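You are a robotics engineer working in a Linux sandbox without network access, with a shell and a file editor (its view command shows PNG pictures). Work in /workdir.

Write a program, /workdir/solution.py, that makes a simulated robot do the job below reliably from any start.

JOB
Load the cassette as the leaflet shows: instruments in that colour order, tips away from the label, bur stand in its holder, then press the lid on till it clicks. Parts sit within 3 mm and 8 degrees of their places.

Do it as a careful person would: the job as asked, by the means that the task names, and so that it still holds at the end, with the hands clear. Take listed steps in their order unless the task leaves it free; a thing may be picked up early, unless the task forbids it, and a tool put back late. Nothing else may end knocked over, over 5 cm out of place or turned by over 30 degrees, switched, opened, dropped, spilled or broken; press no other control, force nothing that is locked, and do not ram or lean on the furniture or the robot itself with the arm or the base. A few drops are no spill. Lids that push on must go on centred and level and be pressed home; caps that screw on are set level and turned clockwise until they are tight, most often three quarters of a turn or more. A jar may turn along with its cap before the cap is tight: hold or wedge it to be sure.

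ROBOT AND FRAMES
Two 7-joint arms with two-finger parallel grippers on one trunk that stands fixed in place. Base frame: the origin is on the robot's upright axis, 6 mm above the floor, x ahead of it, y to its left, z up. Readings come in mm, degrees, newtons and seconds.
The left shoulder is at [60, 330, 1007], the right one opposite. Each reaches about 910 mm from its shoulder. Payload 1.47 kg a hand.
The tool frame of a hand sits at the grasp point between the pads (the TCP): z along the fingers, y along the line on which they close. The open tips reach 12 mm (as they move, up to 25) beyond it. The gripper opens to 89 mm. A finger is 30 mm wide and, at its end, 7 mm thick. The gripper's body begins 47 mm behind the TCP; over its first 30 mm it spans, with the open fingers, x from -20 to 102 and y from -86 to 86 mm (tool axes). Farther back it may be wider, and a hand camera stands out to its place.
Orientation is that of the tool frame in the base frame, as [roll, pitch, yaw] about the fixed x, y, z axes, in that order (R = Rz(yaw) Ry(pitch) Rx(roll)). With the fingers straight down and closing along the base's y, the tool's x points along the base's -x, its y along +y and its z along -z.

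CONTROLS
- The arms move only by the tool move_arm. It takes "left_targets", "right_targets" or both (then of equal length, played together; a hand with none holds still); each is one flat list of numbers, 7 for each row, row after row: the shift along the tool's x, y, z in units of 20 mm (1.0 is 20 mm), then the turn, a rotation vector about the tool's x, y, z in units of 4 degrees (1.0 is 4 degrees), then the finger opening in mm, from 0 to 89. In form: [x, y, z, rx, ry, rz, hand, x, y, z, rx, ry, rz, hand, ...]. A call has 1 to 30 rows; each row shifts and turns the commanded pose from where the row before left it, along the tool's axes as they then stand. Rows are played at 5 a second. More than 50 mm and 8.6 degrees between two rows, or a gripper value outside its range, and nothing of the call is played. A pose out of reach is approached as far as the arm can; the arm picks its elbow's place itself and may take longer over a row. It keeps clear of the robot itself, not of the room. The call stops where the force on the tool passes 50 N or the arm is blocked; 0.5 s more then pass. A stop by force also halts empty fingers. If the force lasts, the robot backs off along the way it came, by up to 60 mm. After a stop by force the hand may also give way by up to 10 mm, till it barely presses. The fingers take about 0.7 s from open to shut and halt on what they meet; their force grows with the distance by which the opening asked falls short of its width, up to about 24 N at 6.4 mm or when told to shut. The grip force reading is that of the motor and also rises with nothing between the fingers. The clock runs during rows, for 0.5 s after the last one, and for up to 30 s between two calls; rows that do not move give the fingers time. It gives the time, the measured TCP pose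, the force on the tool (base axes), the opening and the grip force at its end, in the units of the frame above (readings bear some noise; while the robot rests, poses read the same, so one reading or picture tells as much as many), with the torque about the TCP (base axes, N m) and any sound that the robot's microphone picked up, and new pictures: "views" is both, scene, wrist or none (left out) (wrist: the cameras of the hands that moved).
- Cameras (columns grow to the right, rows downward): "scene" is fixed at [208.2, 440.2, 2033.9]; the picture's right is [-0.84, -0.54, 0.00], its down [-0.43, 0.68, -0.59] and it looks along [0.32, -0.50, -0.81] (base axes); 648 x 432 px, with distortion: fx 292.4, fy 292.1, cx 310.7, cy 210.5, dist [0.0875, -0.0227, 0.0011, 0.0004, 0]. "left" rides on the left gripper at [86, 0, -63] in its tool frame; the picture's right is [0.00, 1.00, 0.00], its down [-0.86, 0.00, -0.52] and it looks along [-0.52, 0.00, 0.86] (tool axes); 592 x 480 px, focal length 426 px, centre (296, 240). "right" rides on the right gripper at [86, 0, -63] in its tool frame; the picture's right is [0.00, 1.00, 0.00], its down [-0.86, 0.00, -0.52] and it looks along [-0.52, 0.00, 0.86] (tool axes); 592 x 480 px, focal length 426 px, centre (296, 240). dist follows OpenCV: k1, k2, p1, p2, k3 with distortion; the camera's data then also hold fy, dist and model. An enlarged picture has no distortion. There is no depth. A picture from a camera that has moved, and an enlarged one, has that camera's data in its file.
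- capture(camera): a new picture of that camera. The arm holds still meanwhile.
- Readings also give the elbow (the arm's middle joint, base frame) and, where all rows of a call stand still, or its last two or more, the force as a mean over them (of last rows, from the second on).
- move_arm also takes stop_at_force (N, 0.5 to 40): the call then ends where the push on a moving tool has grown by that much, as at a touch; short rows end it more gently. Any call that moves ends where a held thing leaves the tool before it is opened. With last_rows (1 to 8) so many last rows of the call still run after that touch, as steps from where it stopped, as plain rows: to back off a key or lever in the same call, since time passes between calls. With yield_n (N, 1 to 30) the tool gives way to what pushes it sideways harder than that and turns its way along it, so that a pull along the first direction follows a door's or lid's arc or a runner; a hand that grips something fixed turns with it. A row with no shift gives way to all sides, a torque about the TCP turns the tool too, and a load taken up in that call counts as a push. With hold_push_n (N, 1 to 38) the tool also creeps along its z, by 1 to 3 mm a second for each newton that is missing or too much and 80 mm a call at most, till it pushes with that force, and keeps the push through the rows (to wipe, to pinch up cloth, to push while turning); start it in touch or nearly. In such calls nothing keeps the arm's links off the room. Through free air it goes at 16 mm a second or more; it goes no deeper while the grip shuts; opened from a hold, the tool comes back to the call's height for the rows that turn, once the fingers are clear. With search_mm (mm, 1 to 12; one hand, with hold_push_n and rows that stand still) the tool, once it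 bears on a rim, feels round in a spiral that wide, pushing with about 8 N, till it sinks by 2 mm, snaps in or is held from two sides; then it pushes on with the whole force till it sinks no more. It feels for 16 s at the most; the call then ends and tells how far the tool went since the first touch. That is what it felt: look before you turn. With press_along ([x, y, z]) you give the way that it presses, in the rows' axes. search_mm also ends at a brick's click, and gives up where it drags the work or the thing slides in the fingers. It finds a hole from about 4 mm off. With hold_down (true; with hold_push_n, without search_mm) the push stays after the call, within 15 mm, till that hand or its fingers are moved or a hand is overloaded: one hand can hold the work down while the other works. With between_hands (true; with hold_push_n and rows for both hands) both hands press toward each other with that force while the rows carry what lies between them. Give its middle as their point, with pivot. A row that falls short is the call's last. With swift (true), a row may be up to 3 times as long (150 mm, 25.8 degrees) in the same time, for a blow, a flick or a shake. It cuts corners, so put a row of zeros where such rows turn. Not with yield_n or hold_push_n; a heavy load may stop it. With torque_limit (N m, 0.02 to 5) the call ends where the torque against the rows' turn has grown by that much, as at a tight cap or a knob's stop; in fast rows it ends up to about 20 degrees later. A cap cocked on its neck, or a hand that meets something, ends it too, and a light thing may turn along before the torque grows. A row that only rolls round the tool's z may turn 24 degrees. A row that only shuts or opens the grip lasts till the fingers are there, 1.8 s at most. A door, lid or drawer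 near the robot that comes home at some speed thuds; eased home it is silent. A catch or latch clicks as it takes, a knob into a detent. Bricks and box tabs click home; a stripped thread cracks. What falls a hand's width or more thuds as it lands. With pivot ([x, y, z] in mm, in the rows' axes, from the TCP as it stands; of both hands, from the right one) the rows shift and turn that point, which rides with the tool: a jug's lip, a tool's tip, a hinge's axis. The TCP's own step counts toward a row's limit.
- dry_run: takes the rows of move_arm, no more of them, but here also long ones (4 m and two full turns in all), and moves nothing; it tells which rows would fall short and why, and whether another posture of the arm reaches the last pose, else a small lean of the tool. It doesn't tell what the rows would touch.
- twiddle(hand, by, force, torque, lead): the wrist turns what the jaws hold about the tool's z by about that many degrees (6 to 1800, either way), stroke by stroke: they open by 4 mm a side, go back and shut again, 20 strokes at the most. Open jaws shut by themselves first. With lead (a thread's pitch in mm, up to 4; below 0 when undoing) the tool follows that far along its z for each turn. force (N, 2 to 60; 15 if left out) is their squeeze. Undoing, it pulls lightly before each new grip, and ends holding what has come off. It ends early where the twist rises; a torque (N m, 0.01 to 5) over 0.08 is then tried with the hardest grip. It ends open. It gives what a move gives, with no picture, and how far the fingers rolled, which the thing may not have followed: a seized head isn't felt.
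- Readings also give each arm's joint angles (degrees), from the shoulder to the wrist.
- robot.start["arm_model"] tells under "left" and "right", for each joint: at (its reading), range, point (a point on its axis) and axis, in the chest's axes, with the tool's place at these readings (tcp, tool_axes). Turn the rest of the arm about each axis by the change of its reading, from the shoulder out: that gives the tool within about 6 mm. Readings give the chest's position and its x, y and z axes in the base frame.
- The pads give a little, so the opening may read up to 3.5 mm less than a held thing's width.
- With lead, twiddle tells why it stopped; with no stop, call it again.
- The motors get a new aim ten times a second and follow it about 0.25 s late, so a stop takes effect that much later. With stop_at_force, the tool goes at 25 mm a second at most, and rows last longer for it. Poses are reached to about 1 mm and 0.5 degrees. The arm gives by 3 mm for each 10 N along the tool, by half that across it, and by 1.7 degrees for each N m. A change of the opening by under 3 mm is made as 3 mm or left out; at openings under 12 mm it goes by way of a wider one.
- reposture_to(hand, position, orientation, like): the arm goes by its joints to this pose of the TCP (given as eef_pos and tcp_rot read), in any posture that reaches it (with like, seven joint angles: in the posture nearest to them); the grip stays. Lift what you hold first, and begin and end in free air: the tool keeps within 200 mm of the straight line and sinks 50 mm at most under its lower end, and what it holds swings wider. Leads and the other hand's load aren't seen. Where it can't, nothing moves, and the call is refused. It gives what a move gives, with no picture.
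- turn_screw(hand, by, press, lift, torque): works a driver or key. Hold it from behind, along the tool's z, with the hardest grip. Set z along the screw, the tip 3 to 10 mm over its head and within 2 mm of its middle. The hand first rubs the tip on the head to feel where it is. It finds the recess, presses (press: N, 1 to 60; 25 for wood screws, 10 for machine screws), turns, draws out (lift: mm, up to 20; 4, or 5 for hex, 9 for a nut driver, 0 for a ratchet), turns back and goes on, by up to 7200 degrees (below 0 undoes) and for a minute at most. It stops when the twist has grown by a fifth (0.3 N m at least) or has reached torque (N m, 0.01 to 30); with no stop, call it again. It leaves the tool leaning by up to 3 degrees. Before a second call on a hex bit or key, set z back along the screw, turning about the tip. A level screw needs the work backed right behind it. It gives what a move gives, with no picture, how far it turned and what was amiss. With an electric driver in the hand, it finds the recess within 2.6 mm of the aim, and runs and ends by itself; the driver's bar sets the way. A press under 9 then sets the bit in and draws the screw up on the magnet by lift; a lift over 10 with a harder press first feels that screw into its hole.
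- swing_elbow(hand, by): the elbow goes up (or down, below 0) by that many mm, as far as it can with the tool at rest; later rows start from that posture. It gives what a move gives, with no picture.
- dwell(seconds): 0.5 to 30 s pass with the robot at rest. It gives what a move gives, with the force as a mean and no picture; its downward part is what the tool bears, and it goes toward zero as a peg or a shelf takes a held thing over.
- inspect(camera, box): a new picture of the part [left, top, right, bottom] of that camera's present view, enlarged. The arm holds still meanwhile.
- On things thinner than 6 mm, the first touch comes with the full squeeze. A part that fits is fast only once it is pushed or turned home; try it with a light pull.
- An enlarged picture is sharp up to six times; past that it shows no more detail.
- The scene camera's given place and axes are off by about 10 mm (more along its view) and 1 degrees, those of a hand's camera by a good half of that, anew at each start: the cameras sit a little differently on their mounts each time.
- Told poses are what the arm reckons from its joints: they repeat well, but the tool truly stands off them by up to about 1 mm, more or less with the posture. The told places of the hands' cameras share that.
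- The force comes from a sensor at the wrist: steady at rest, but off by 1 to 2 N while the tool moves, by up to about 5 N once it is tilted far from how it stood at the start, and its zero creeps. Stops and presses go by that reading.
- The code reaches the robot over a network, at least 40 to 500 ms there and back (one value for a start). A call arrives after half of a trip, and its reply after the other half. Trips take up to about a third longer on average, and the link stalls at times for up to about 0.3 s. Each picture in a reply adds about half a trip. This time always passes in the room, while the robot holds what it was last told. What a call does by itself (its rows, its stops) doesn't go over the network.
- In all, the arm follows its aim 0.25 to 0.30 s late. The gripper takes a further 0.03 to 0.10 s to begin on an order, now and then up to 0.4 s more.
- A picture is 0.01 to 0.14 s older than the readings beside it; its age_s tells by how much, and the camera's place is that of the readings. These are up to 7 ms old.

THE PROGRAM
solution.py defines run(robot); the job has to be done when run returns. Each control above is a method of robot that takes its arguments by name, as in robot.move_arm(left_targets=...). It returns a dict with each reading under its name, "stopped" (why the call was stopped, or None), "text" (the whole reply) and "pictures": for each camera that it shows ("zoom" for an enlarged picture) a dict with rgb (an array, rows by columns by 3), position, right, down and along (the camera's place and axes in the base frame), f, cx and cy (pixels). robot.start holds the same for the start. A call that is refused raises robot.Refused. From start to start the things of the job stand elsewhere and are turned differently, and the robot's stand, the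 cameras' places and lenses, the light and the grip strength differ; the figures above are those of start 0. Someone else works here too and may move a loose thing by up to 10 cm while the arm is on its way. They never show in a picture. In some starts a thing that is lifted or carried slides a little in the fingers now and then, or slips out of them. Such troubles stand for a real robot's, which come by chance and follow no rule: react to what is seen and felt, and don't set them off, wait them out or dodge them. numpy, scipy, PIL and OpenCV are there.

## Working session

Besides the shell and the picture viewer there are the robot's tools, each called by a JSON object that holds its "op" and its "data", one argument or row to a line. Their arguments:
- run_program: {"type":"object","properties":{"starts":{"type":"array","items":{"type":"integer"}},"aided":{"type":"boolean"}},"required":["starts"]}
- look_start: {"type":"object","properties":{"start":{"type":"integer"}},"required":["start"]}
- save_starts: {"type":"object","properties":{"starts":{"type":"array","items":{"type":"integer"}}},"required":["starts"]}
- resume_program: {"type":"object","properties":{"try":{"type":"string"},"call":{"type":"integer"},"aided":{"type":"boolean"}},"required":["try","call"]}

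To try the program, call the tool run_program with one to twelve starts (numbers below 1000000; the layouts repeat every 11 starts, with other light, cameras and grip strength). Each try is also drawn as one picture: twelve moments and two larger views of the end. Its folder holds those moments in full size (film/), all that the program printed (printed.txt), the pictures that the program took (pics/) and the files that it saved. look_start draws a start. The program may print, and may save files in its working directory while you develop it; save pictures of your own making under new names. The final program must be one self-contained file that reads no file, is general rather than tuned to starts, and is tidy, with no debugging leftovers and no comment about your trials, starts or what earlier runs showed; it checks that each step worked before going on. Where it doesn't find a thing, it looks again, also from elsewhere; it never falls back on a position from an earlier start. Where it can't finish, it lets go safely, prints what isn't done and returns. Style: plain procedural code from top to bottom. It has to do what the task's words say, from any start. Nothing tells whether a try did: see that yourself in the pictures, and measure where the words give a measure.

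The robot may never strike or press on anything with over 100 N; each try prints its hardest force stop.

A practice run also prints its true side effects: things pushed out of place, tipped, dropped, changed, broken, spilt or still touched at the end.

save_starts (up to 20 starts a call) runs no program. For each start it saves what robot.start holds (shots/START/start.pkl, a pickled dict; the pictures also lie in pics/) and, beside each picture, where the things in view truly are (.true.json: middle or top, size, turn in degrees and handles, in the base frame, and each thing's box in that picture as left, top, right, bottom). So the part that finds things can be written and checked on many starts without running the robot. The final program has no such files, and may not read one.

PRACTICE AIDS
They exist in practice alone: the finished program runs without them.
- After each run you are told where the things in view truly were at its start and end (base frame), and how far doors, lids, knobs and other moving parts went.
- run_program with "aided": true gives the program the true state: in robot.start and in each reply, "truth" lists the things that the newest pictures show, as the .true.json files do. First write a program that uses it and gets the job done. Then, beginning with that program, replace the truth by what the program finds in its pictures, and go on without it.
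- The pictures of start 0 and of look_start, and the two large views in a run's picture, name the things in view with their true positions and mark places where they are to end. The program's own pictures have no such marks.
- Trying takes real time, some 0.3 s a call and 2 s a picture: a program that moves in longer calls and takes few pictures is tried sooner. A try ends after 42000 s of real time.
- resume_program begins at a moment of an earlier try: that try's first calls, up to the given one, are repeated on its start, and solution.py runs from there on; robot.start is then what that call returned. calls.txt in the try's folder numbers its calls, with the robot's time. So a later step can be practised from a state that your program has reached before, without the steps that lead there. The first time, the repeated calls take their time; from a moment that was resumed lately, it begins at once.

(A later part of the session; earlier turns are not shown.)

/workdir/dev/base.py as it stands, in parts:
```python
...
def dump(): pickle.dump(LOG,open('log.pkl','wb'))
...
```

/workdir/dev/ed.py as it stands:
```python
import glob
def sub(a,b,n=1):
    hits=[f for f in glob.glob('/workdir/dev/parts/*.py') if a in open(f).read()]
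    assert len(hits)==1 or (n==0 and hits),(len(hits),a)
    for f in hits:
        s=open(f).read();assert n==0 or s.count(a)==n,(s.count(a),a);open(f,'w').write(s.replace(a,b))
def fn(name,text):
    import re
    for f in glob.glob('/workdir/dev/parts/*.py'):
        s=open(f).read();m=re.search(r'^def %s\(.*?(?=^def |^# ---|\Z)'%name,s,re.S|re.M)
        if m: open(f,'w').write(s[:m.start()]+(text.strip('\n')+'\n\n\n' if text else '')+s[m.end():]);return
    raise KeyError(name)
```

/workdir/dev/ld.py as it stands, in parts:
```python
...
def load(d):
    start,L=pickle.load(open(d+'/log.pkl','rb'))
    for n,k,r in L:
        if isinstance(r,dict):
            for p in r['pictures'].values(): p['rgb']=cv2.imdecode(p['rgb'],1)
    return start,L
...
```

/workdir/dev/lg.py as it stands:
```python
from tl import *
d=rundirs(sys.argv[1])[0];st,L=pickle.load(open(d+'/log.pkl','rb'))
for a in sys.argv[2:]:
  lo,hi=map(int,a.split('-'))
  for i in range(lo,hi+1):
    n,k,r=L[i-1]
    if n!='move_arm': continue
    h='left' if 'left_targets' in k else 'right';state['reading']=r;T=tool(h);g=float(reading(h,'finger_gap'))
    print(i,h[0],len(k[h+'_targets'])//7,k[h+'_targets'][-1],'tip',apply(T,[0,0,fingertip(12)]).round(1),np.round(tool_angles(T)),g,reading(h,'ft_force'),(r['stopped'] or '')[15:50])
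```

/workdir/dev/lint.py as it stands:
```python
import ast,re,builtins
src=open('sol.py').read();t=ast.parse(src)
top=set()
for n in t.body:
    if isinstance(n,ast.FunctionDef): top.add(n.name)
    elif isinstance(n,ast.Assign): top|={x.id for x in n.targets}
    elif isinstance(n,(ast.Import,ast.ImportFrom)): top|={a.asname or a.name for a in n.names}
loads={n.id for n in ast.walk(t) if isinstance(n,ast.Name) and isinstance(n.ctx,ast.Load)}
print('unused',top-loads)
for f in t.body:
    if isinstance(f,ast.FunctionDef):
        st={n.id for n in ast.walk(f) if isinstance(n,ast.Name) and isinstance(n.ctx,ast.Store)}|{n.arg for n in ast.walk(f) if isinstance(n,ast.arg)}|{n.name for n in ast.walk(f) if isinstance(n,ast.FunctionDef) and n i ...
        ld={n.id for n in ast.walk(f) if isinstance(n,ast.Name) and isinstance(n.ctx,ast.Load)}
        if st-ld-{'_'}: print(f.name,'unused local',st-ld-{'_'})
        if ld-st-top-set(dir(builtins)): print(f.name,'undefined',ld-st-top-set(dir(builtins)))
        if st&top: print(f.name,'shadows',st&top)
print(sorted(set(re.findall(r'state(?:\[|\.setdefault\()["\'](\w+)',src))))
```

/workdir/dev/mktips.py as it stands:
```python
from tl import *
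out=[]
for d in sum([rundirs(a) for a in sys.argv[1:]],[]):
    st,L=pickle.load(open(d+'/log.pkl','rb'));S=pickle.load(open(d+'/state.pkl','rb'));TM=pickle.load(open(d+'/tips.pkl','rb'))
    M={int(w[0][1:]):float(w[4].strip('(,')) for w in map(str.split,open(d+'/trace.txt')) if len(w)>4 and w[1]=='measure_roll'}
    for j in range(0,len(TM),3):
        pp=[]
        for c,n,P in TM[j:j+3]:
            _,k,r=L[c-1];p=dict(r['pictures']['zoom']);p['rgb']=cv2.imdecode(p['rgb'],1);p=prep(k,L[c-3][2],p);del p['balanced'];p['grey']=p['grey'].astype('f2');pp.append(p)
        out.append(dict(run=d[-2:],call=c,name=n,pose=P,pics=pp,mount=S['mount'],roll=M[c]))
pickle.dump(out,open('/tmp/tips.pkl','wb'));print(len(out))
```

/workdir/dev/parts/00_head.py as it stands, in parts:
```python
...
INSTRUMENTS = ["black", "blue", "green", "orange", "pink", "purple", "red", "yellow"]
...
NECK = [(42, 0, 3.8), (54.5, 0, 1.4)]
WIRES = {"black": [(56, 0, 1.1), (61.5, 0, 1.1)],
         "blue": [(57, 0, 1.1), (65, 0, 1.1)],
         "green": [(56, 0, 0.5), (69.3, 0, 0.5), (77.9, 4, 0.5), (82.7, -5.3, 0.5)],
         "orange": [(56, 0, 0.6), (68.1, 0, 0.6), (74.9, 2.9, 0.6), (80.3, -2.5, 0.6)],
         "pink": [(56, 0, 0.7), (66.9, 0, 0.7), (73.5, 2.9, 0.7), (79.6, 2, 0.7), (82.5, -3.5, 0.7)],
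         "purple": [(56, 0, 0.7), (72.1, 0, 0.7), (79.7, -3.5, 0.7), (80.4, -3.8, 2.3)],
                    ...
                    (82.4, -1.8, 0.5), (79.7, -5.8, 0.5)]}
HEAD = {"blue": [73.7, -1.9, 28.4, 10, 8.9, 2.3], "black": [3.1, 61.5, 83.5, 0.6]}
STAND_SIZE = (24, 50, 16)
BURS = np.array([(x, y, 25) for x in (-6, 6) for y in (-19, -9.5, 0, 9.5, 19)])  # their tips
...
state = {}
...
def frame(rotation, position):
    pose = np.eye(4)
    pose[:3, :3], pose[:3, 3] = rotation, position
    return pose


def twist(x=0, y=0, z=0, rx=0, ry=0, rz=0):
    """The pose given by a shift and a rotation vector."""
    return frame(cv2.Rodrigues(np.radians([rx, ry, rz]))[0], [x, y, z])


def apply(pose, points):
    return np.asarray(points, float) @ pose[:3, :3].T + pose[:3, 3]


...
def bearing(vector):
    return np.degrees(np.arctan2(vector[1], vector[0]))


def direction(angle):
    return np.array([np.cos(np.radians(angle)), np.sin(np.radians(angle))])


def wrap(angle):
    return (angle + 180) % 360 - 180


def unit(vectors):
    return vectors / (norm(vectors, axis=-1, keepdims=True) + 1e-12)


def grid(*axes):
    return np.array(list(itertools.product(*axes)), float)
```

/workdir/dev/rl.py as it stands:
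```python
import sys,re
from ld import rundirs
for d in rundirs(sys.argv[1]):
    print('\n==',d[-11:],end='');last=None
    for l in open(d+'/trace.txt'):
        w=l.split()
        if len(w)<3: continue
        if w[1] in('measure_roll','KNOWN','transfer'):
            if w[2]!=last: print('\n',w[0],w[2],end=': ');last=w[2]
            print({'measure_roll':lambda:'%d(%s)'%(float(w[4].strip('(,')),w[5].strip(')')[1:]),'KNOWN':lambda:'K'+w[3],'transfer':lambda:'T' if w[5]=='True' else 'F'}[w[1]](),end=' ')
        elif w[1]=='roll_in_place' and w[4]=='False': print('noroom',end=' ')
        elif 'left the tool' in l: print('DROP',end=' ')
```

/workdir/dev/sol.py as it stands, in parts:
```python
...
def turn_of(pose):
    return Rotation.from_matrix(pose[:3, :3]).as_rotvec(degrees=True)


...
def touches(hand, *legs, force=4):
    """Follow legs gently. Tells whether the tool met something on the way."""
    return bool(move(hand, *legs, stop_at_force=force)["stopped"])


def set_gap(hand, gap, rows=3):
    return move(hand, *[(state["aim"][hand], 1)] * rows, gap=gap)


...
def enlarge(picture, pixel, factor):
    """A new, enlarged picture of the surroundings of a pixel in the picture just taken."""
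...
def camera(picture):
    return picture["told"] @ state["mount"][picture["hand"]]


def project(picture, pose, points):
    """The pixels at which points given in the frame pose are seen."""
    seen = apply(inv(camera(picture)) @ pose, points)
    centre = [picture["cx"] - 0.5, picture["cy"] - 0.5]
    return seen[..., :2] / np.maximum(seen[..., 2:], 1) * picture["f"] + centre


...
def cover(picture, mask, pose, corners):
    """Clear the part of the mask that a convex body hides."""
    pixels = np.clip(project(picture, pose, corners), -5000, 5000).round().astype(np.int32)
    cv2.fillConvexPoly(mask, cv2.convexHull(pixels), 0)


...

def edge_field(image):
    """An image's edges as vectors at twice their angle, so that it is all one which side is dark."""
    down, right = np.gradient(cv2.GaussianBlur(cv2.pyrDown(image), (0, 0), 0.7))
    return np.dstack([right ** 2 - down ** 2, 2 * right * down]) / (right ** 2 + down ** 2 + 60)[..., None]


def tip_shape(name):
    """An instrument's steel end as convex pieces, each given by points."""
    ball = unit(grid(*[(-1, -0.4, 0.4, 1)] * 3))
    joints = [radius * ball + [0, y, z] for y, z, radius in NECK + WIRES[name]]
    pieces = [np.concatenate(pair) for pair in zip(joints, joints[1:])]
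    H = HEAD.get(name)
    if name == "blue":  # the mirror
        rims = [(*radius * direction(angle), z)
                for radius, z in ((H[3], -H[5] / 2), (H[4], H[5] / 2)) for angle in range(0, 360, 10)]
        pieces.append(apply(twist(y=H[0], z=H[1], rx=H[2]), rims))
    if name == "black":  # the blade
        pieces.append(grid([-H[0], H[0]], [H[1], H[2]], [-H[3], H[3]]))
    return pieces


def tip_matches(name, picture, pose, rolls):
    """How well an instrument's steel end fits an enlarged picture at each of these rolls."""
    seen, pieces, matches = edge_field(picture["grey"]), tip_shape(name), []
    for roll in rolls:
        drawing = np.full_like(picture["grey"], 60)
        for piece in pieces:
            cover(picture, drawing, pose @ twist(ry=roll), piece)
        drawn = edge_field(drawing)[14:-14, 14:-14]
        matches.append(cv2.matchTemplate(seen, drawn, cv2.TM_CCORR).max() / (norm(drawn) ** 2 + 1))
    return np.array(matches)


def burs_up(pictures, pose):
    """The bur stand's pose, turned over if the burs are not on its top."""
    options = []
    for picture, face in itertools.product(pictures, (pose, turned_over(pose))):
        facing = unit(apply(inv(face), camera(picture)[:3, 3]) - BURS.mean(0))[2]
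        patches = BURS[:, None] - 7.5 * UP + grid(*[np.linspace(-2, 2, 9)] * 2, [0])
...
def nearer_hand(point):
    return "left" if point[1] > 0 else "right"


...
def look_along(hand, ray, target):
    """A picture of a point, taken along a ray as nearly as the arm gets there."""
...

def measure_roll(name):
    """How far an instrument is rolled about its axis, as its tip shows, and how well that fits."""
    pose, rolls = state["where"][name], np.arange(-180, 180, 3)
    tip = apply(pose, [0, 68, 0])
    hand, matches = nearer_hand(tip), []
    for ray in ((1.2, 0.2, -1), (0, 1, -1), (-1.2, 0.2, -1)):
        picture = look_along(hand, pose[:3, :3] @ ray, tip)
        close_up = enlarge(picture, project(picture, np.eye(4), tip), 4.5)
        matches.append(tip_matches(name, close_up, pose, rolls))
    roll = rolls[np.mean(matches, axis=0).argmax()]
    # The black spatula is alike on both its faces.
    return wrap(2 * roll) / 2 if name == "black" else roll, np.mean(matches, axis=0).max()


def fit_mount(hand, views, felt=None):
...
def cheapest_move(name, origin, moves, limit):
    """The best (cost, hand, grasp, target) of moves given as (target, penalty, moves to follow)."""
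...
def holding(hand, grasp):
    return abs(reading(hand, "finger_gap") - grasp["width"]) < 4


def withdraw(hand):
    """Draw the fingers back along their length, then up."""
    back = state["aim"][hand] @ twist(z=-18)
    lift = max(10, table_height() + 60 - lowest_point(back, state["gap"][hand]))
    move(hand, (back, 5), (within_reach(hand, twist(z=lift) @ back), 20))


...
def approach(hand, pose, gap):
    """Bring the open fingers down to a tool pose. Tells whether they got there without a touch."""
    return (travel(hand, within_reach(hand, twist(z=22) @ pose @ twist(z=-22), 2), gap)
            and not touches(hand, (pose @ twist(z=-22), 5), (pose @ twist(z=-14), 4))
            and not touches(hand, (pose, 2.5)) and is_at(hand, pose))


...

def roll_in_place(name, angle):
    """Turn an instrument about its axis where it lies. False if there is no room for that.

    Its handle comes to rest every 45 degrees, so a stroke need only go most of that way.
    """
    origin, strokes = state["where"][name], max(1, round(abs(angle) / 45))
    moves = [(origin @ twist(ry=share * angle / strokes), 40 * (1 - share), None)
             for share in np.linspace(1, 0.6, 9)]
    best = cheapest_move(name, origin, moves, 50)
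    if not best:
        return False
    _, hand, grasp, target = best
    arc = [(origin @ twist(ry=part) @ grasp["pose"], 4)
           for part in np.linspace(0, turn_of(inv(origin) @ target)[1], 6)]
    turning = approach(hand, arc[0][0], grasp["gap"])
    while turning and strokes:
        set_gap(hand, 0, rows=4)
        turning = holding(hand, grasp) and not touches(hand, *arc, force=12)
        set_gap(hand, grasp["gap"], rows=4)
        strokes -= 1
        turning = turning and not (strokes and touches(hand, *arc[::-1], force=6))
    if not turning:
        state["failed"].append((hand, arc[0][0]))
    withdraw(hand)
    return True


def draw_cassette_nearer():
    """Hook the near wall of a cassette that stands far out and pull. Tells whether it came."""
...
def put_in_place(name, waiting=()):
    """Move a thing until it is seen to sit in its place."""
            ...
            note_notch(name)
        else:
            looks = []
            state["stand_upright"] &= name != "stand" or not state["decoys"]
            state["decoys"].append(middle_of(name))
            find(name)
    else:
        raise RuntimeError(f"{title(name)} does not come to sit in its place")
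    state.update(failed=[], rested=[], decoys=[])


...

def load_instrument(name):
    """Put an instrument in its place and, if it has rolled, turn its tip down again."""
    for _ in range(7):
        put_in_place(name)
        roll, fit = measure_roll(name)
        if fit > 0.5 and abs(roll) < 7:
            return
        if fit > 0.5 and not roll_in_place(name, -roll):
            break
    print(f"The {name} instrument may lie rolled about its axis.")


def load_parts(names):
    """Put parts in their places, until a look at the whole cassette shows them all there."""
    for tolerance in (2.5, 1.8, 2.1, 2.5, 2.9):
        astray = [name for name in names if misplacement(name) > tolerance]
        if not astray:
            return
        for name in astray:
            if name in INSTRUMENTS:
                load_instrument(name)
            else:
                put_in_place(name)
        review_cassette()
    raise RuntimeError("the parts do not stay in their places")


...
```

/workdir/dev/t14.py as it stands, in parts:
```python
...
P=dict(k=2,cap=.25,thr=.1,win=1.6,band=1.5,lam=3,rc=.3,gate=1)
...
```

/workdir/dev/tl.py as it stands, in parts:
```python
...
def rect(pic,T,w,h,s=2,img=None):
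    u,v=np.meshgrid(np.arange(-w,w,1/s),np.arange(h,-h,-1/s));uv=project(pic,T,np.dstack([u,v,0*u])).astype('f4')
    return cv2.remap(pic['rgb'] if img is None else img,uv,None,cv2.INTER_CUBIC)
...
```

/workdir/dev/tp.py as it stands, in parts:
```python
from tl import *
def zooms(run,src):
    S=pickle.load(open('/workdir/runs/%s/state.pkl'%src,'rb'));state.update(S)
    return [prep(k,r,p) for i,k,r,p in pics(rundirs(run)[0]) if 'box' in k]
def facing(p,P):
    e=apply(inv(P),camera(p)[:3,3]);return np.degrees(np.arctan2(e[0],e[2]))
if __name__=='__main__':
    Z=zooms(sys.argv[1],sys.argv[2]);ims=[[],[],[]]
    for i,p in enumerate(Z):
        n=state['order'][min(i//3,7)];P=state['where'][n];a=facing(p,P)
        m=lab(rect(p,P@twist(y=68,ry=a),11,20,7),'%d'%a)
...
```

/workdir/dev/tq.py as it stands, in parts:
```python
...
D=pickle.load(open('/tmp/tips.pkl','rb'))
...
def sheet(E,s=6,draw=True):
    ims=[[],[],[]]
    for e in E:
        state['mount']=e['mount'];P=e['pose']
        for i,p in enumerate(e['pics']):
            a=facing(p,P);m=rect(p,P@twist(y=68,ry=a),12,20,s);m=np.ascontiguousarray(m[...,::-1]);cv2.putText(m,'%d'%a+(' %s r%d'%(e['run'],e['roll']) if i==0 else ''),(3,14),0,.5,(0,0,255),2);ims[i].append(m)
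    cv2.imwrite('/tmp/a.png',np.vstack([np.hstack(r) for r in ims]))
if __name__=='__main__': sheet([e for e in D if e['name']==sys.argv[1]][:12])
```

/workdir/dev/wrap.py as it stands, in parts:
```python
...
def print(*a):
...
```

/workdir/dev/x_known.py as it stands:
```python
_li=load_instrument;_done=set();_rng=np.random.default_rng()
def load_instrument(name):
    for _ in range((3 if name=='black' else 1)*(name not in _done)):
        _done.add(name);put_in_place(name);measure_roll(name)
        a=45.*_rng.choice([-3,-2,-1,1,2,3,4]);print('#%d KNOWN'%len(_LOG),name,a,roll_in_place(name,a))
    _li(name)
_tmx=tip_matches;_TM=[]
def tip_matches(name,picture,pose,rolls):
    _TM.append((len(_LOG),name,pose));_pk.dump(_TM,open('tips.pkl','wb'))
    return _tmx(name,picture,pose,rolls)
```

```bash
cd /workdir/dev; python3 lg.py 038_start102 78-135; echo; python3 lg.py 038_start103 308-345
```

```text
79 r 18 89.0 tip [ 559.4 -578.5  955.1] [-30.  -0.  -0.] 88.7 [ 0.5  0.1 -0.4] 
80 l 17 17.5 tip [729.9   0.9 793.4] [-23.  11.  25.] 17.7 [-0.1  0.   0.7] 
81 l 7 17.5 tip [733.3   3.  763.4] [-23.  11.  25.] 17.7 [-0.1 -0.1  0.9] 
82 l 6 17.5 tip [738.2   5.7 753.1] [-23.  11.  25.] 17.7 [-0.2 -0.1  0.7] 
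83 l 4 0.0 tip [738.6   5.3 754.8] [-23.  11.  25.] 12.3 [ 0.5 -0.7  3.5] 
84 l 11 0.0 tip [738.9   4.3 754.1] [-20.  12.  -4.] 12.3 [-1.5  0.9  5.8] 
85 l 4 17.5 tip [738.8   4.2 754.1] [-20.  12.  -4.] 17.3 [ 0.1 -0.5  0.4] 
86 l 11 17.5 tip [737.5   7.2 750. ] [-23.  11.  25.] 16.7 [ 0.7 -0.4  2.6] 
87 l 4 0.0 tip [737.2   8.1 750. ] [-23.  11.  25.] 12.7 [ 0.5 -0.3  3.2] 
88 l 11 0.0 tip [737.4   4.5 749.7] [-20.  12.  -5.] 12.7 [ 0.  -0.9  0.4] 
89 l 4 17.5 tip [737.3   4.4 749.7] [-20.  12.  -4.] 17.7 [-0.2 -0.5  0.4] 
90 l 11 17.5 tip [738.3   7.4 751.5] [-23.  11.  25.] 17.7 [ 0.2 -0.1  0.8] 
91 l 4 0.0 tip [738.4   6.7 752.9] [-23.  11.  25.] 12.0 [ 0.2 -1.6  3.2] 
92 l 11 0.0 tip [737.9   5.2 752.5] [-20.  12.  -4.] 12.0 [-0.3 -1.   4.6] 
93 l 4 17.5 tip [737.6   5.3 752.6] [-20.  12.  -4.] 16.7 [ 0.  -1.1  0.1] 
94 l 6 17.5 tip [734.9   7.3 800.2] [-20.  12.  -4.] 17.3 [ 0.1 -0.3  0.2] 
95 l 3 89.0 tip [726.7  73.5 815.9] [-21.  12.  -0.] 88.7 [ 0.  -0.2  0.1] 
97 l 3 89.0 tip [705.8  16.9 816.4] [-21.  12.  -0.] 88.7 [-0.1 -0.1  0.7] 
99 l 18 89.0 tip [560.6 580.7 954.3] [30. -0. -0.] 88.7 [-0.2  0.2  0.4] 
100 r 18 89.0 tip [773.8   9.4 819.8] [ 61.   0. -30.] 88.7 [ 0.2 -0.1  0.3] 
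103 r 12 89.0 tip [762.9 -18.  821.1] [123.  -6. -25.] 88.7 [ 0.1  0.1 -0.1] 
106 r 30 89.0 tip [765.5 -38.5 819.6] [-49.  -6.  18.] 88.7 [ 0.3 -0.3 -0.2] 
107 r 6 89.0 tip [772.4 -43.3 822. ] [-77.  -6.  25.] 88.7 [ 0.1  0.1 -0.1] 
110 r 18 89.0 tip [ 560.5 -580.4  956.2] [-30.   0.   0.] 88.7 [0.1 0.2 0.2] 
111 l 17 17.5 tip [734.7   7.7 794.2] [-20.  12.  -5.] 17.7 [ 0.  -0.8  0.5] 
112 l 8 17.5 tip [737.7   6.9 765.5] [-20.  12.  -5.] 17.7 [ 0.  -0.2  0.3] 
113 l 6 17.5 tip [738.8   6.6 765.1] [-20.  12.  -5.] 18.1 [ 0.3 -0.5  1.3] 3 (left hand): the force on the too
114 l 5 17.5 tip [734.9   9.7 801.3] [-20.  12.  -5.] 17.7 [ 0.3 -0.5  0.7] 
115 l 19 17.5 tip [557.9 580.  953.6] [30.  0. -0.] 17.7 [ 0.1 -0.8  0.5] 
116 r 15 89.0 tip [688.  -52.9 816. ] [-21.   6.  10.] 88.7 [ 0.  -0.4 -0.1] 
118 r 3 89.0 tip [708.7   5.  815.9] [-21.   6.  10.] 88.7 [ 0.1 -0.1  0. ] 
120 r 17 89.0 tip [771.5  11.1 820.4] [ 61.   1. -30.] 88.7 [-0.1 -0.2 -0.2] 
123 r 12 89.0 tip [762.  -16.4 821.7] [123.  -6. -25.] 88.7 [-0.3 -0.3  0.2] 
126 r 30 89.0 tip [766.4 -37.1 819.8] [-49.  -6.  18.] 88.7 [-0.2 -0.2  0.1] 
127 r 6 89.0 tip [773.3 -43.1 821.5] [-77.  -6.  25.] 88.7 [-0.2 -0.5 -0.4] 
130 r 18 89.0 tip [ 560.1 -578.3  955.5] [-30.  -0.   0.] 88.7 [-0.1  0.1 -0.3] 
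131 l 17 17.5 tip [736.8   9.  794.4] [-20.  12.  -5.] 17.7 [-0.3 -0.2  1. ] 
132 l 8 17.5 tip [737.4   8.3 765.2] [-20.  12.  -5.] 17.7 [ 0.5 -1.1  2.3] 
133 l 6 17.5 tip [737.3   8.5 765.2] [-20.  12.  -5.] 17.7 [ 0.2 -0.6  1.3] 3 (left hand): the force on the too
134 l 5 17.5 tip [734.6  10.9 800.4] [-20.  12.  -5.] 17.7 [ 0.3 -0.4  0.4] 
135 l 19 17.5 tip [563.3 579.5 956.2] [30. -1. -0.] 17.7 [ 0.5 -0.4  0.6] 

308 r 6 15.0 tip [701.  -68.3 749.7] [-5.  0. -0.] 14.8 [ 0.2 -0.1  0.6] 
309 r 4 0.0 tip [700.7 -68.2 748.7] [-5.  0. -0.] 12.0 [ 0.2 -0.2  0.5] 
310 r 11 0.0 tip [700.4 -67.2 750. ] [-5. -0. 29.] 12.0 [ 1.4 -1.8  3. ] 
311 r 4 15.0 tip [700.7 -67.3 749.2] [-5.  0. 29.] 15.2 [ 2.3 -0.8  0.1] 
312 r 11 15.0 tip [700.5 -67.9 748.7] [-5. -0.  0.] 15.2 [ 0.2 -0.4  0.5] 
313 r 4 0.0 tip [700.6 -68.  748.9] [-5. -0.  0.] 12.0 [ 0.1 -0.5  0.5] 
314 r 11 0.0 tip [701.4 -67.9 750.2] [-5.  0. 30.] 12.0 [ 2.7 -1.5  2.5] 
315 r 4 15.0 tip [700.8 -68.3 748.1] [-5.  0. 29.] 15.2 [ 2.3 -1.   0.3] 
316 r 11 15.0 tip [700.3 -67.7 748.5] [-5. -0. -0.] 15.2 [ 0.2 -0.5  0.2] 
317 r 4 0.0 tip [700.5 -68.  749.1] [-5.  0. -0.] 12.0 [ 0.1 -0.4  0.6] 
318 r 11 0.0 tip [701.7 -68.1 750.4] [-5.  0. 29.] 12.0 [ 1.5 -2.2  4.5] 
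319 r 4 15.0 tip [701.4 -68.  750.4] [-5.  0. 29.] 15.2 [ 2.4 -0.9  0.3] 
320 r 11 15.0 tip [700.5 -68.4 747.3] [-5.  0. -0.] 14.8 [-0.1 -0.6  1.2] 
321 r 4 0.0 tip [700.4 -68.  747.7] [-5.  0. -0.] 12.0 [ 0.2 -0.4  0.4] 
322 r 11 0.0 tip [700.  -67.2 749.5] [-5. -0. 29.] 12.0 [ 1.5 -0.8  2.5] 
323 r 4 15.0 tip [700.1 -67.2 748.3] [-5. -0. 29.] 15.2 [ 2.4 -1.   0.3] 
324 r 6 15.0 tip [699.5 -75.9 798.7] [-5. -0. 29.] 15.2 [ 2.2 -0.9 -0.1] 
325 r 4 89.0 tip [ 677.5 -143.5  810.3] [-5.  0. 15.] 88.8 [ 1.3 -0.7  0.3] 
327 r 3 89.0 tip [682.8 -82.8 810.5] [-5.  0. 15.] 88.8 [ 1.4 -0.6  0.6] 
329 r 14 89.0 tip [749.9 -40.2 816.5] [ 60.  -6. -25.] 88.8 [ 0.  -0.8  0.7] 
332 r 12 89.0 tip [737.8 -85.1 819.2] [120.   6. -25.] 88.8 [ 2.6 -0.9  0.6] 
335 r 30 89.0 tip [734.4 -95.6 816.3] [-51.  -4.  18.] 88.8 [ 2.1 -0.7  0.5] 
336 r 6 89.0 tip [739.5 -97.9 816.1] [-80.  -6.  25.] 88.8 [ 2.4 -0.9  0.8] 
339 r 14 17.5 tip [698.7 -75.6 790.2] [-5. -0. 25.] 17.2 [ 2.  -0.6  0.2] 
340 r 8 17.5 tip [698.9 -71.7 760.2] [-5. -0. 25.] 17.2 [ 2.1 -0.9  0.4] 
341 r 6 17.5 tip [699.1 -65.5 748. ] [-5. -0. 25.] 17.2 [ 2.1 -0.9  0.4] 
342 r 4 0.0 tip [699.3 -65.9 748.2] [-5. -0. 25.] 12.0 [ 1.9 -1.6  0.4] 
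343 r 11 0.0 tip [699.5 -67.7 748.3] [-5.  0.  1.] 12.0 [ 0.2 -1.   0. ] 
344 r 4 17.5 tip [699.5 -67.6 748.6] [-5.  0.  1.] 17.2 [ 0.  -0.3  1.3] 
345 r 11 17.5 tip [699.5 -65.3 748.3] [-5. -0. 25.] 17.2 [ 2.  -0.8  0.3] 
```

```bash
cd /workdir/dev; mv /tmp/tips.pkl /tmp/tips_old.pkl; python3 mktips.py 038; python3 - <<'E'
from tq import *
E=[e for e in D if e['name']=='black'];print(len(E))
ims=[[],[],[]]
for e in E:
    state['mount']=e['mount'];P=e['pose']
    for i,p in enumerate(e['pics']):
        v=unit(apply(inv(P@twist(y=72)),camera(p)[:3,3]));x=unit(np.cross([0,1,0],v));F=P@frame(np.c_[x,np.cross(v,x),v],[0,72,0])
        m=np.ascontiguousarray(rect(p,F,8,15,10)[...,::-1]);cv2.putText(m,'%d %d'%tuple(np.degrees(np.arcsin(v[:2])))+(' r%d'%e['roll'] if i==0 else ''),(3,14),0,.5,(0,0,255),2);ims[i].append(m)
cv2.imwrite('/tmp/a.png',np.vstack([np.hstack(r) for r in ims]))
E
```

```text
51
10
```

View /tmp/a.png

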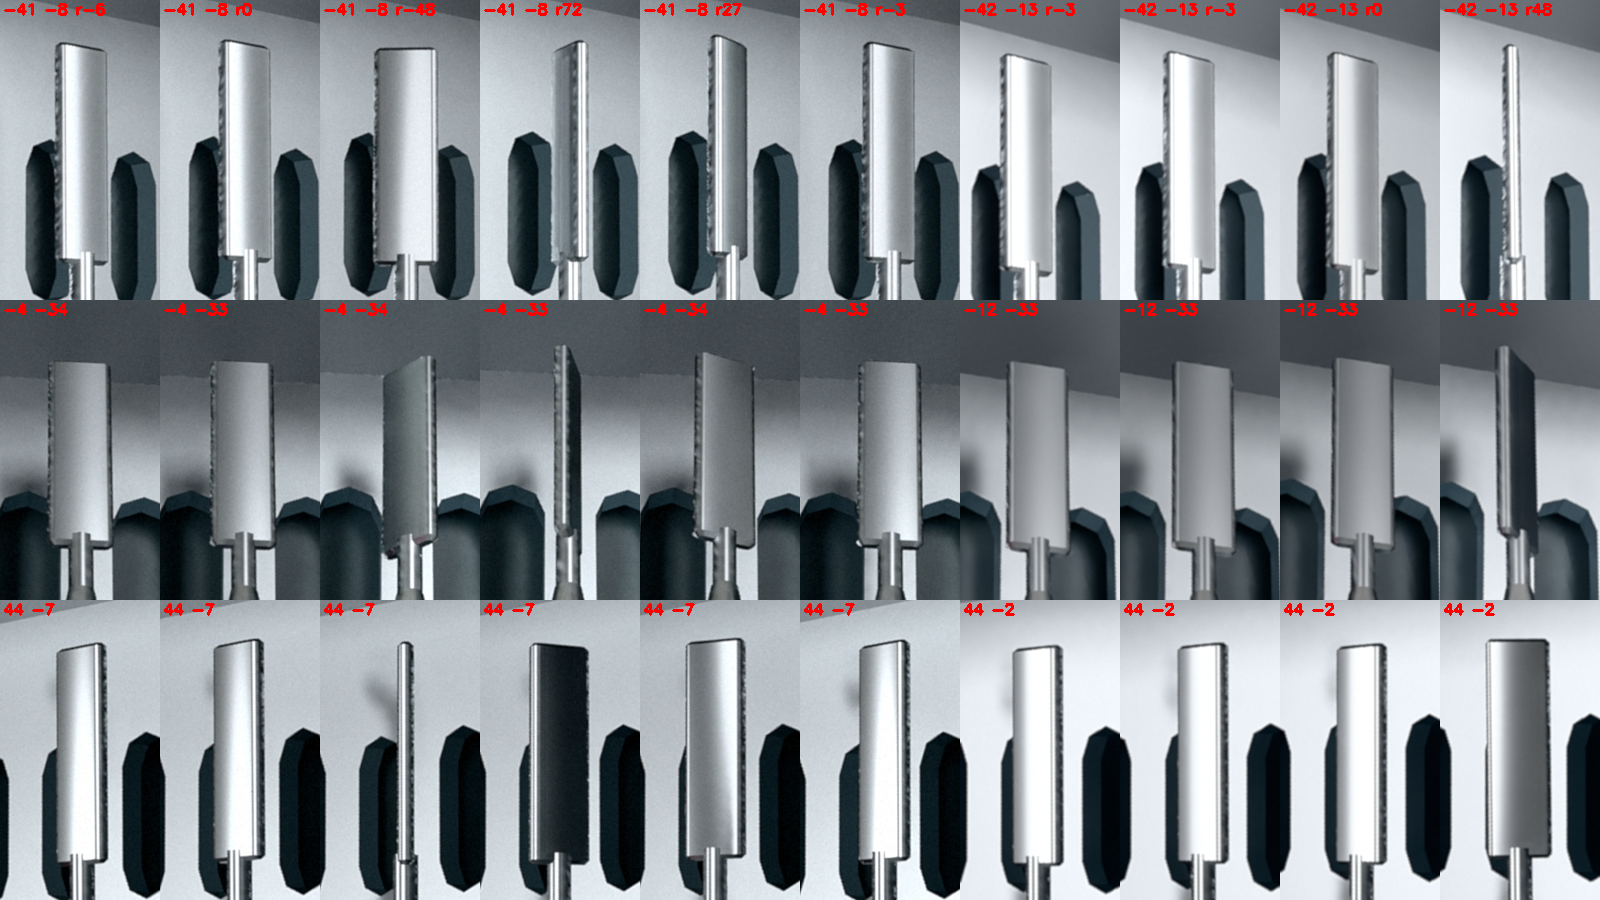

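```bash
cd /workdir/dev; python3 - <<'E'
import pickle
A=[e for e in pickle.load(open('/tmp/tips_old.pkl','rb')) if e['name']=='black']
pickle.dump(A,open('/tmp/black_old.pkl','wb'))
E
cat > t51.py <<'E'
from tq import *
cv2.setNumThreads(1)
E=[e for e in D if e['name']=='black'];del D[:]
TR=[-5,0,-47,74,25,-3,-3,-3,0,47]
O=pickle.load(open('/tmp/black_old.pkl','rb'))
for e in O:
    for p in e['pics']: p['grey']=p['grey'].astype('f4')
E+=O;TR+=[-1,-1,3,3,17,0,13,45,-78,-11,-40,9,-5,-3];TR=np.array(TR)
def field(image,sig,k,c):
    down,right=np.gradient(cv2.GaussianBlur(cv2.pyrDown(image),(0,0),sig))
    en=cv2.dilate(right**2+down**2,np.ones((k,k),np.uint8))
    return np.dstack([right**2-down**2,2*right*down])/(en+c)[...,None]
def tm(p,P,rolls,sig,k,c,face,wp,m=12,W=3.1,T=.6,C=.3):
    uv=project(p,P,grid([-8,8],[43,88],[-8,8]));a=np.maximum(uv.min(0).astype(int),0);b=uv.max(0).astype(int);S=np.s_[a[1]:b[1],a[0]:b[0]]
    seen=field(p['grey'][S],sig,k,c);out=[]
    ax=-direction(2*bearing(np.diff(project(p,P,[[0,60,0],[0,80,0]]),axis=0)[0])).astype('f4')
    base=np.full_like(p['grey'],120)
    for q in tip_shape('black')[:-1]: cover(p,base,P,q)
    for r in rolls:
        Q=P@twist(ry=r);d=base.copy()
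        cover(p,d,Q,np.r_[grid([-W,W],[61.5,83.5],[-T+C,T-C]),grid([-W+C,W-C],[61.5+C,83.5-C],[-T,T])])
        if face:
            s=np.sign(apply(inv(Q),camera(p)[:3,3])[2]);d+=120;cover(p,d,Q,grid([-W+C,W-C],[61.5+C,83.5-C],[s*T]))
        dr=field(d[S],sig,k,c)[m:-m,m:-m];w=dr*(1-wp*(unit(dr)@ax>.85))[...,None].astype('f4')
        out.append((cv2.matchTemplate(seen,w,cv2.TM_CCORR).max(),np.sqrt((w*dr).sum())))
    return np.array(out)
R=np.arange(-90,90,3)
for v in eval(sys.argv[1]):
    M=[]
    for e in E:
        state['mount']=e['mount'];M.append([tm(p,e['pose'],R,*v) for p in e['pics']])
    M=np.array(M)
    for pw in (1.5,2):
        o=''
        for nm,I,V in(('new',np.s_[:10],[0,1,2]),('butt',np.s_[:10],[1]),('old',np.s_[10:],[0,1,2])):
            s=(M[...,0]/M[...,1]**pw)[I][:,V].mean(1);near=abs(wrap(2*(R-TR[I,None]))/2)<10
            mg=np.where(near,s,0).max(1)/np.where(near,0,s).max(1)
            o+=f' {nm} {np.sort(abs(wrap(2*(R[s.argmax(1)]-TR[I]))//2))[::-1][:4]} {np.sort(mg)[:2].round(2)}'
        print(v,pw,o,flush=True)
E
(python3 t51.py "[(.7,1,60,0,0),(.7,1,60,0,.8),(.7,1,30,1,0),(.7,1,30,1,.8),(.7,3,30,1,.8)]" > /tmp/o1 &  sleep 3; python3 t51.py "[(.5,5,30,0,.8),(.5,5,30,1,0),(.5,5,30,1,.6),(.5,5,30,1,.8),(.5,5,100,1,.8)]" > /tmp/o2; wait); cat /tmp/o1 /tmp/o2
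```

```text
(0.7, 1, 60, 0, 0) 1.5  new [8 3 3 2] [1.01 1.02] butt [12 12  9  8] [1. 1.] old [71 26 18 15] [0.97 0.97]
(0.7, 1, 60, 0, 0) 2  new [8 3 3 3] [1.01 1.02] butt [12 12  9  8] [1. 1.] old [71 36 36 33] [0.96 0.97]
(0.7, 1, 60, 0, 0.8) 1.5  new [8 5 3 3] [1.02 1.03] butt [8 5 3 3] [1.02 1.02] old [18 17 12  8] [0.98 0.99]
(0.7, 1, 60, 0, 0.8) 2  new [5 3 3 3] [1.02 1.03] butt [8 6 5 3] [1.01 1.02] old [39 24 17 12] [0.98 0.99]
(0.7, 1, 30, 1, 0) 1.5  new [7 6 5 5] [1.   1.02] butt [12  6  5  4] [0.99 1.  ] old [26  6  6  4] [0.99 1.01]
(0.7, 1, 30, 1, 0) 2  new [7 6 3 3] [1.   1.02] butt [12  6  6  5] [0.99 1.  ] old [23  6  4  4] [0.98 1.01]
(0.7, 1, 30, 1, 0.8) 1.5  new [5 4 3 3] [1.02 1.04] butt [6 4 3 3] [1.02 1.03] old [8 6 6 6] [1.   1.01]
(0.7, 1, 30, 1, 0.8) 2  new [5 4 3 3] [1.02 1.04] butt [6 4 3 3] [1.02 1.02] old [26  9  9  6] [0.99 1.01]
(0.7, 3, 30, 1, 0.8) 1.5  new [10  5  3  3] [0.99 1.08] butt [34  7  6  5] [0.95 1.01] old [26  3  3  3] [0.98 1.01]
(0.7, 3, 30, 1, 0.8) 2  new [10  5  3  3] [0.99 1.08] butt [37 19  7  6] [0.91 0.98] old [26  6  3  3] [0.97 1.02]
(0.5, 5, 30, 0, 0.8) 1.5  new [7 5 3 3] [1.   1.02] butt [8 6 5 5] [1.04 1.05] old [71 27 24 21] [0.92 0.99]
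(0.5, 5, 30, 0, 0.8) 2  new [90  7  5  3] [0.98 1.02] butt [8 6 5 5] [1.04 1.05] old [71 64 46 36] [0.92 0.97]
(0.5, 5, 30, 1, 0) 1.5  new [10  5  5  3] [0.96 1.04] butt [39 16 12 11] [0.92 0.94] old [83  3  2  2] [0.97 1.01]
(0.5, 5, 30, 1, 0) 2  new [10  5  5  3] [0.96 1.01] butt [39 30 19 12] [0.91 0.92] old [83  3  2  2] [0.95 1.  ]
(0.5, 5, 30, 1, 0.6) 1.5  new [10  5  5  3] [0.98 1.06] butt [11  7  6  6] [0.98 1.01] old [21  6  5  3] [0.99 1.02]
(0.5, 5, 30, 1, 0.6) 2  new [10  5  5  3] [0.97 1.03] butt [43  7  6  6] [0.94 1.  ] old [83 21  5  3] [0.98 0.99]
(0.5, 5, 30, 1, 0.8) 1.5  new [10  5  3  3] [0.98 1.09] butt [43  7  6  5] [0.95 1.02] old [21  6  5  3] [0.98 1.02]
(0.5, 5, 30, 1, 0.8) 2  new [10  5  3  3] [0.97 1.07] butt [43  7  6  3] [0.86 1.02] old [21  5  3  3] [0.98 1.  ]
(0.5, 5, 100, 1, 0.8) 1.5  new [10  5  5  3] [0.98 1.09] butt [11  7  6  5] [1.   1.02] old [21  6  5  3] [0.99 1.02]
(0.5, 5, 100, 1, 0.8) 2  new [10  5  3  3] [0.97 1.09] butt [52  7  6  3] [0.98 1.03] old [21  5  3  3] [0.98 1.01]
```

```bash
cd /workdir/dev; cat > /tmp/e.py <<'E'
import sys;sys.path.insert(0,'/workdir/dev')
from ed import *
sub('''HEAD = {"blue": [73.7, -1.9, 28.4, 10, 8.9, 2.3], "black": [3.1, 61.5, 83.5, 0.6]}\n''','')
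sub('''"pink": [(56, 0, 0.7), (66.9, 0, 0.7), (73.5, 2.9, 0.7), (79.6, 2, 0.7), (82.5, -3.5, 0.7)],''','''"pink": [(56, 0, 0.7), (67, 0, 0.7), (73.5, 2.9, 0.7), (79.6, 2, 0.7), (82.5, -3.5, 0.7)],''')
fn('edge_field','''
def edge_field(image):
    """An image's edges as vectors at twice their angle: either side may be the darker one."""
    down, right = np.gradient(cv2.GaussianBlur(cv2.pyrDown(image), (0, 0), 0.7))
    strength = right ** 2 + down ** 2 + 60
    return np.dstack([(right ** 2 - down ** 2) / strength, 2 * right * down / strength])
''')
fn('tip_shape','''
def tip_shape(name):
    """An instrument's steel end as convex pieces, each given by points."""
    ball = unit(grid(*[(-1, -0.4, 0.4, 1)] * 3))
    joints = [radius * ball + [0, y, z] for y, z, radius in NECK + WIRES[name]]
    pieces = [np.concatenate(pair) for pair in zip(joints, joints[1:])]
    if name == "blue":  # the mirror
        rims = [(*radius * direction(angle), z)
                for radius, z in ((10, -1.15), (8.9, 1.15)) for angle in range(0, 360, 10)]
        pieces.append(apply(twist(y=73.7, z=-1.9, rx=28.4), rims))
    if name == "black":  # the spatula's blade
        pieces.append(grid([-3, 3], [61.5, 83.5], [-0.5, 0.5]))
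    return pieces
''')
fn('tip_matches','''
def tip_matches(name, picture, pose, rolls):
    """How well an instrument's steel end fits an enlarged picture at each of these rolls."""
    seen, pieces, matches = edge_field(picture["grey"]), tip_shape(name), []
    neck, tip = project(picture, pose, grid([0], [55, 80], [0]))
    lengthwise = -direction(2 * bearing(tip - neck))
    for roll in rolls:
        drawing = np.full_like(picture["grey"], 60)
        for piece in pieces:
            cover(picture, drawing, pose @ twist(ry=roll), piece)
        drawn = edge_field(drawing)[14:-14, 14:-14]
        # Edges along the axis count for little, since holes and highlights have them too.
        weighted = np.where((unit(drawn) @ lengthwise > 0.85)[..., None], WP * drawn, drawn)
        matches.append(cv2.matchTemplate(seen, weighted, cv2.TM_CCORR).max()
                       / ((weighted * drawn).sum() + 1))
    return np.array(matches)
''')
E
python3 /tmp/e.py; cat > t52.py <<'E'
from tp import *
cv2.setNumThreads(1)
D=pickle.load(open(sys.argv[1],'rb'));R=np.arange(-180,180,3)
for n in INSTRUMENTS:
    E=[e for e in D if e['name']==n]
    for w in (1,.25):
        sol.WP=w;o=[];mg=[];sc=[]
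        for e in E:
            state['mount']=e['mount'];s=np.mean([tip_matches(n,dict(p,grey=p['grey'].astype('f4')),e['pose'],R) for p in e['pics']],0);r=R[s.argmax()]
            d=abs(wrap(2*(R-r))/2) if n=='black' else abs(wrap(R-r))
            o.append(int(wrap(2*r)/2 if n=='black' else r));mg.append(s.max()/s[d>20].max());sc.append(s.max())
        print(n,w,o,np.sort(mg)[:2].round(2),np.sort(sc)[:2].round(2),flush=True)
E
(python3 t52.py /tmp/tips.pkl > /tmp/o1 & sleep 3; timeout 560 python3 t52.py /tmp/tips_old.pkl > /tmp/o2; wait); cat /tmp/o1 /tmp/o2
```

```text
black 1 [-3, -3, -48, 69, 27, 0, -3, 0, 0, 48] [1.06 1.07] [0.76 0.77]
black 0.25 [0, 0, -48, 69, 27, 0, 3, 0, 0, 48] [1.08 1.09] [0.64 0.65]
blue 1 [3, -90, -90, -90, -90, -90, -90, -90, 3, -45, -9, 0] [1.22 1.26] [0.64 0.65]
blue 0.25 [0, -90, -90, -90, -90, -90, -90, -90, 0, -45, -9, 0] [1.36 1.4 ] [0.59 0.6 ]
green 1 [0, -6, 0, 0] [1.08 1.08] [0.76 0.76]
green 0.25 [0, 0, 3, 0] [1.16 1.17] [0.66 0.67]
orange 1 [0, -3, 0, 162, 57] [1.02 1.04] [0.76 0.77]
orange 0.25 [0, -3, -6, 162, 60] [1.03 1.05] [0.67 0.67]
pink 1 [3, 33, 12, 3, 6, 3] [1.06 1.07] [0.79 0.79]
pink 0.25 [3, 33, 12, 3, 6, 3] [1.11 1.12] [0.69 0.69]
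purple 1 [3, 0, -3, 123, 51] [1.08 1.1 ] [0.81 0.81]
purple 0.25 [0, 3, 0, 120, 45] [1.12 1.16] [0.68 0.71]
red 1 [0, 0, 0, 120, 45] [1.09 1.12] [0.79 0.79]
red 0.25 [0, 0, 0, 120, 48] [1.17 1.18] [0.67 0.69]
yellow 1 [0, 0, 0, 0] [1.13 1.14] [0.76 0.76]
yellow 0.25 [0, 0, 0, 0] [1.26 1.27] [0.67 0.68]
black 1 [42, -3, 0, -18, 18, -9, 15, 51, -90, 30, -48, -3, -3, 0] [1.   1.01] [0.68 0.7 ]
black 0.25 [12, -3, 0, -9, 18, -9, 15, 48, -78, 30, -48, 21, 0, 0] [1.   1.01] [0.61 0.61]
blue 1 [0, 15, 0, -48, 0, 21, 135, -45, 0, 0, -180, 0] [1.24 1.26] [0.66 0.7 ]
blue 0.25 [0, 15, 0, -45, 0, 21, 135, -45, 0, 0, -180, 0] [1.39 1.45] [0.58 0.65]
green 1 [0, 0, 0, 0, 21, -87, -27, 0, 0, -60, -45, -33, 0] [1.03 1.09] [0.71 0.74]
green 0.25 [0, 0, 0, 0, 21, -87, -27, 0, 0, -60, -45, -33, 0] [1.03 1.17] [0.67 0.69]
orange 1 [0, -3, 3, 3, 0, 36, -12, 0, 3, -12, 0] [1.03 1.04] [0.73 0.74]
orange 0.25 [0, 3, 3, 3, 0, 48, -15, 0, 3, -18, 6] [1.04 1.05] [0.67 0.68]
pink 1 [-3, -3, 0, -93, -75, -84, -90, 33, -141, -45, 3, 3, 27, -12, 0] [1.01 1.03] [0.74 0.76]
pink 0.25 [0, 0, 0, -90, -69, -81, -87, 30, -132, -45, 0, 3, 27, -12, 0] [1.02 1.03] [0.65 0.71]
purple 1 [3, 0, 0, 18, 3, 3, -150, -42, 9, -3, 153, 24, 0] [1.07 1.09] [0.71 0.75]
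purple 0.25 [0, 0, 0, 18, 3, 3, -150, -39, 3, -3, 153, 24, 0] [1.11 1.13] [0.67 0.71]
red 1 [0, 0, 0, 93, -120, -111, -87, -42, 0, 60, -60, -9, 0, 0, 15, 0] [1. 1.] [0.71 0.71]
red 0.25 [0, 0, 0, 87, -117, -96, -96, -45, 0, 66, -60, -9, 0, 0, 15, 0] [1.01 1.02] [0.66 0.66]
yellow 1 [0, -45, -45, -45, -45, 0, -162, -72, -90, -57, -45, -45, 0, 45, -15, 0, 0, 81, -45, 0] [1.02 1.06] [0.74 0.75]
yellow 0.25 [0, -45, -45, -42, -45, 0, -162, -72, -90, -57, -45, -45, 0, 45, -15, 0, 0, 78, -45, 0] [1.08 1.09] [0.66 0.69]
```

```bash
cd /workdir/dev; cat > /tmp/e.py <<'E'
import sys;sys.path.insert(0,'/workdir/dev')
from ed import *
sub('WP * drawn','drawn / 4')
fn('measure_roll','''
def measure_roll(name):
    """How far an instrument is rolled about its axis, as its tip shows. None if it isn't seen."""
    pose, rolls = state["where"][name], np.arange(-180, 180, 3)
    if name == "black":  # the spatula is alike on both its faces
        rolls = rolls[abs(rolls) <= 90]
    tip = apply(pose, [0, 68, 0])
    hand, matches = nearer_hand(tip), 0
    for ray in ((1.2, 0.2, -1), (0, 1, -1), (-1.2, 0.2, -1)):
        picture = look_along(hand, pose[:3, :3] @ ray, tip)
        close_up = enlarge(picture, project(picture, np.eye(4), tip), 4.5)
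        matches += tip_matches(name, close_up, pose, rolls) / 3
    return rolls[matches.argmax()] if matches.max() > 0.45 else None
''')
fn('roll_in_place','''
def roll_in_place(name, angle):
    """Turn an instrument about its axis where it lies. False if there is no room for that.

    Its handle comes to rest every 45 degrees, so a shorter stroke may turn it that far.
    """
    origin, strokes = state["where"][name], max(1, round(abs(angle) / 45))
    moves = [(origin @ twist(ry=np.clip(angle / strokes, -most, most)), (45 - most) / 6, None)
             for most in (45, 40, 35, 30, 27, 24)]
    best = cheapest_move(name, origin, moves, 50)
    if not best:
        return False
    _, hand, grasp, target = best
    arc = [(origin @ twist(ry=part) @ grasp["pose"], 4)
           for part in np.linspace(0, turn_of(inv(origin) @ target)[1], 6)]
    going_well = approach(hand, origin @ grasp["pose"], grasp["gap"])
    while going_well and strokes:
        set_gap(hand, 0, rows=4)
        going_well = holding(hand, grasp) and not touches(hand, *arc, force=12)
        set_gap(hand, grasp["gap"], rows=4)
        strokes -= 1
        if going_well and strokes:
            going_well = not touches(hand, *arc[::-1], force=6)
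    if not going_well:
        state["failed"].append((hand, origin @ grasp["pose"]))
    withdraw(hand)
    return True
''')
fn('load_instrument','''
def load_instrument(name):
    """Put an instrument in its place and, if it has rolled, turn its tip down again."""
    for tries_left in range(8, -1, -1):
        put_in_place(name)
        roll = measure_roll(name)
        if roll is None:
            continue
        if abs(roll) < 7:
            return
        if not (tries_left and roll_in_place(name, -roll)):
            break
    print(f"The {name} instrument may lie rolled about its axis.")
''')
sub('state.update(failed=[], rested=[], decoys=[])','state.update(rested=[], decoys=[])')
sub('''        for name in astray:
            if name in INSTRUMENTS:''','''        for name in astray:
            state["failed"] = []
            if name in INSTRUMENTS:''')
E
python3 /tmp/e.py; sed -i "s/(3 if name=='black' else 1)/1/; s/put_in_place(name);measure_roll(name)/put_in_place(name)/" x_known.py
sed -i "s/'%d(%s)'%(float(w\[4\].strip('(,')),w\[5\].strip(')')\[1:\])/w[4]/" rl.py; sed -i "s/float(w\[4\].strip('(,'))/eval(w[4]) or 0/" mktips.py; python3 build.py x_known.py; python3 lint.py; awk 'length>100' sol.py
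```

```text
unused {'run'}
['aim', 'board', 'clicked', 'decoys', 'failed', 'gap', 'grasps', 'lid_place', 'mount', 'notches', 'order', 'reading', 'rested', 'robot', 'stand_upright', 'to_do', 'where']
```

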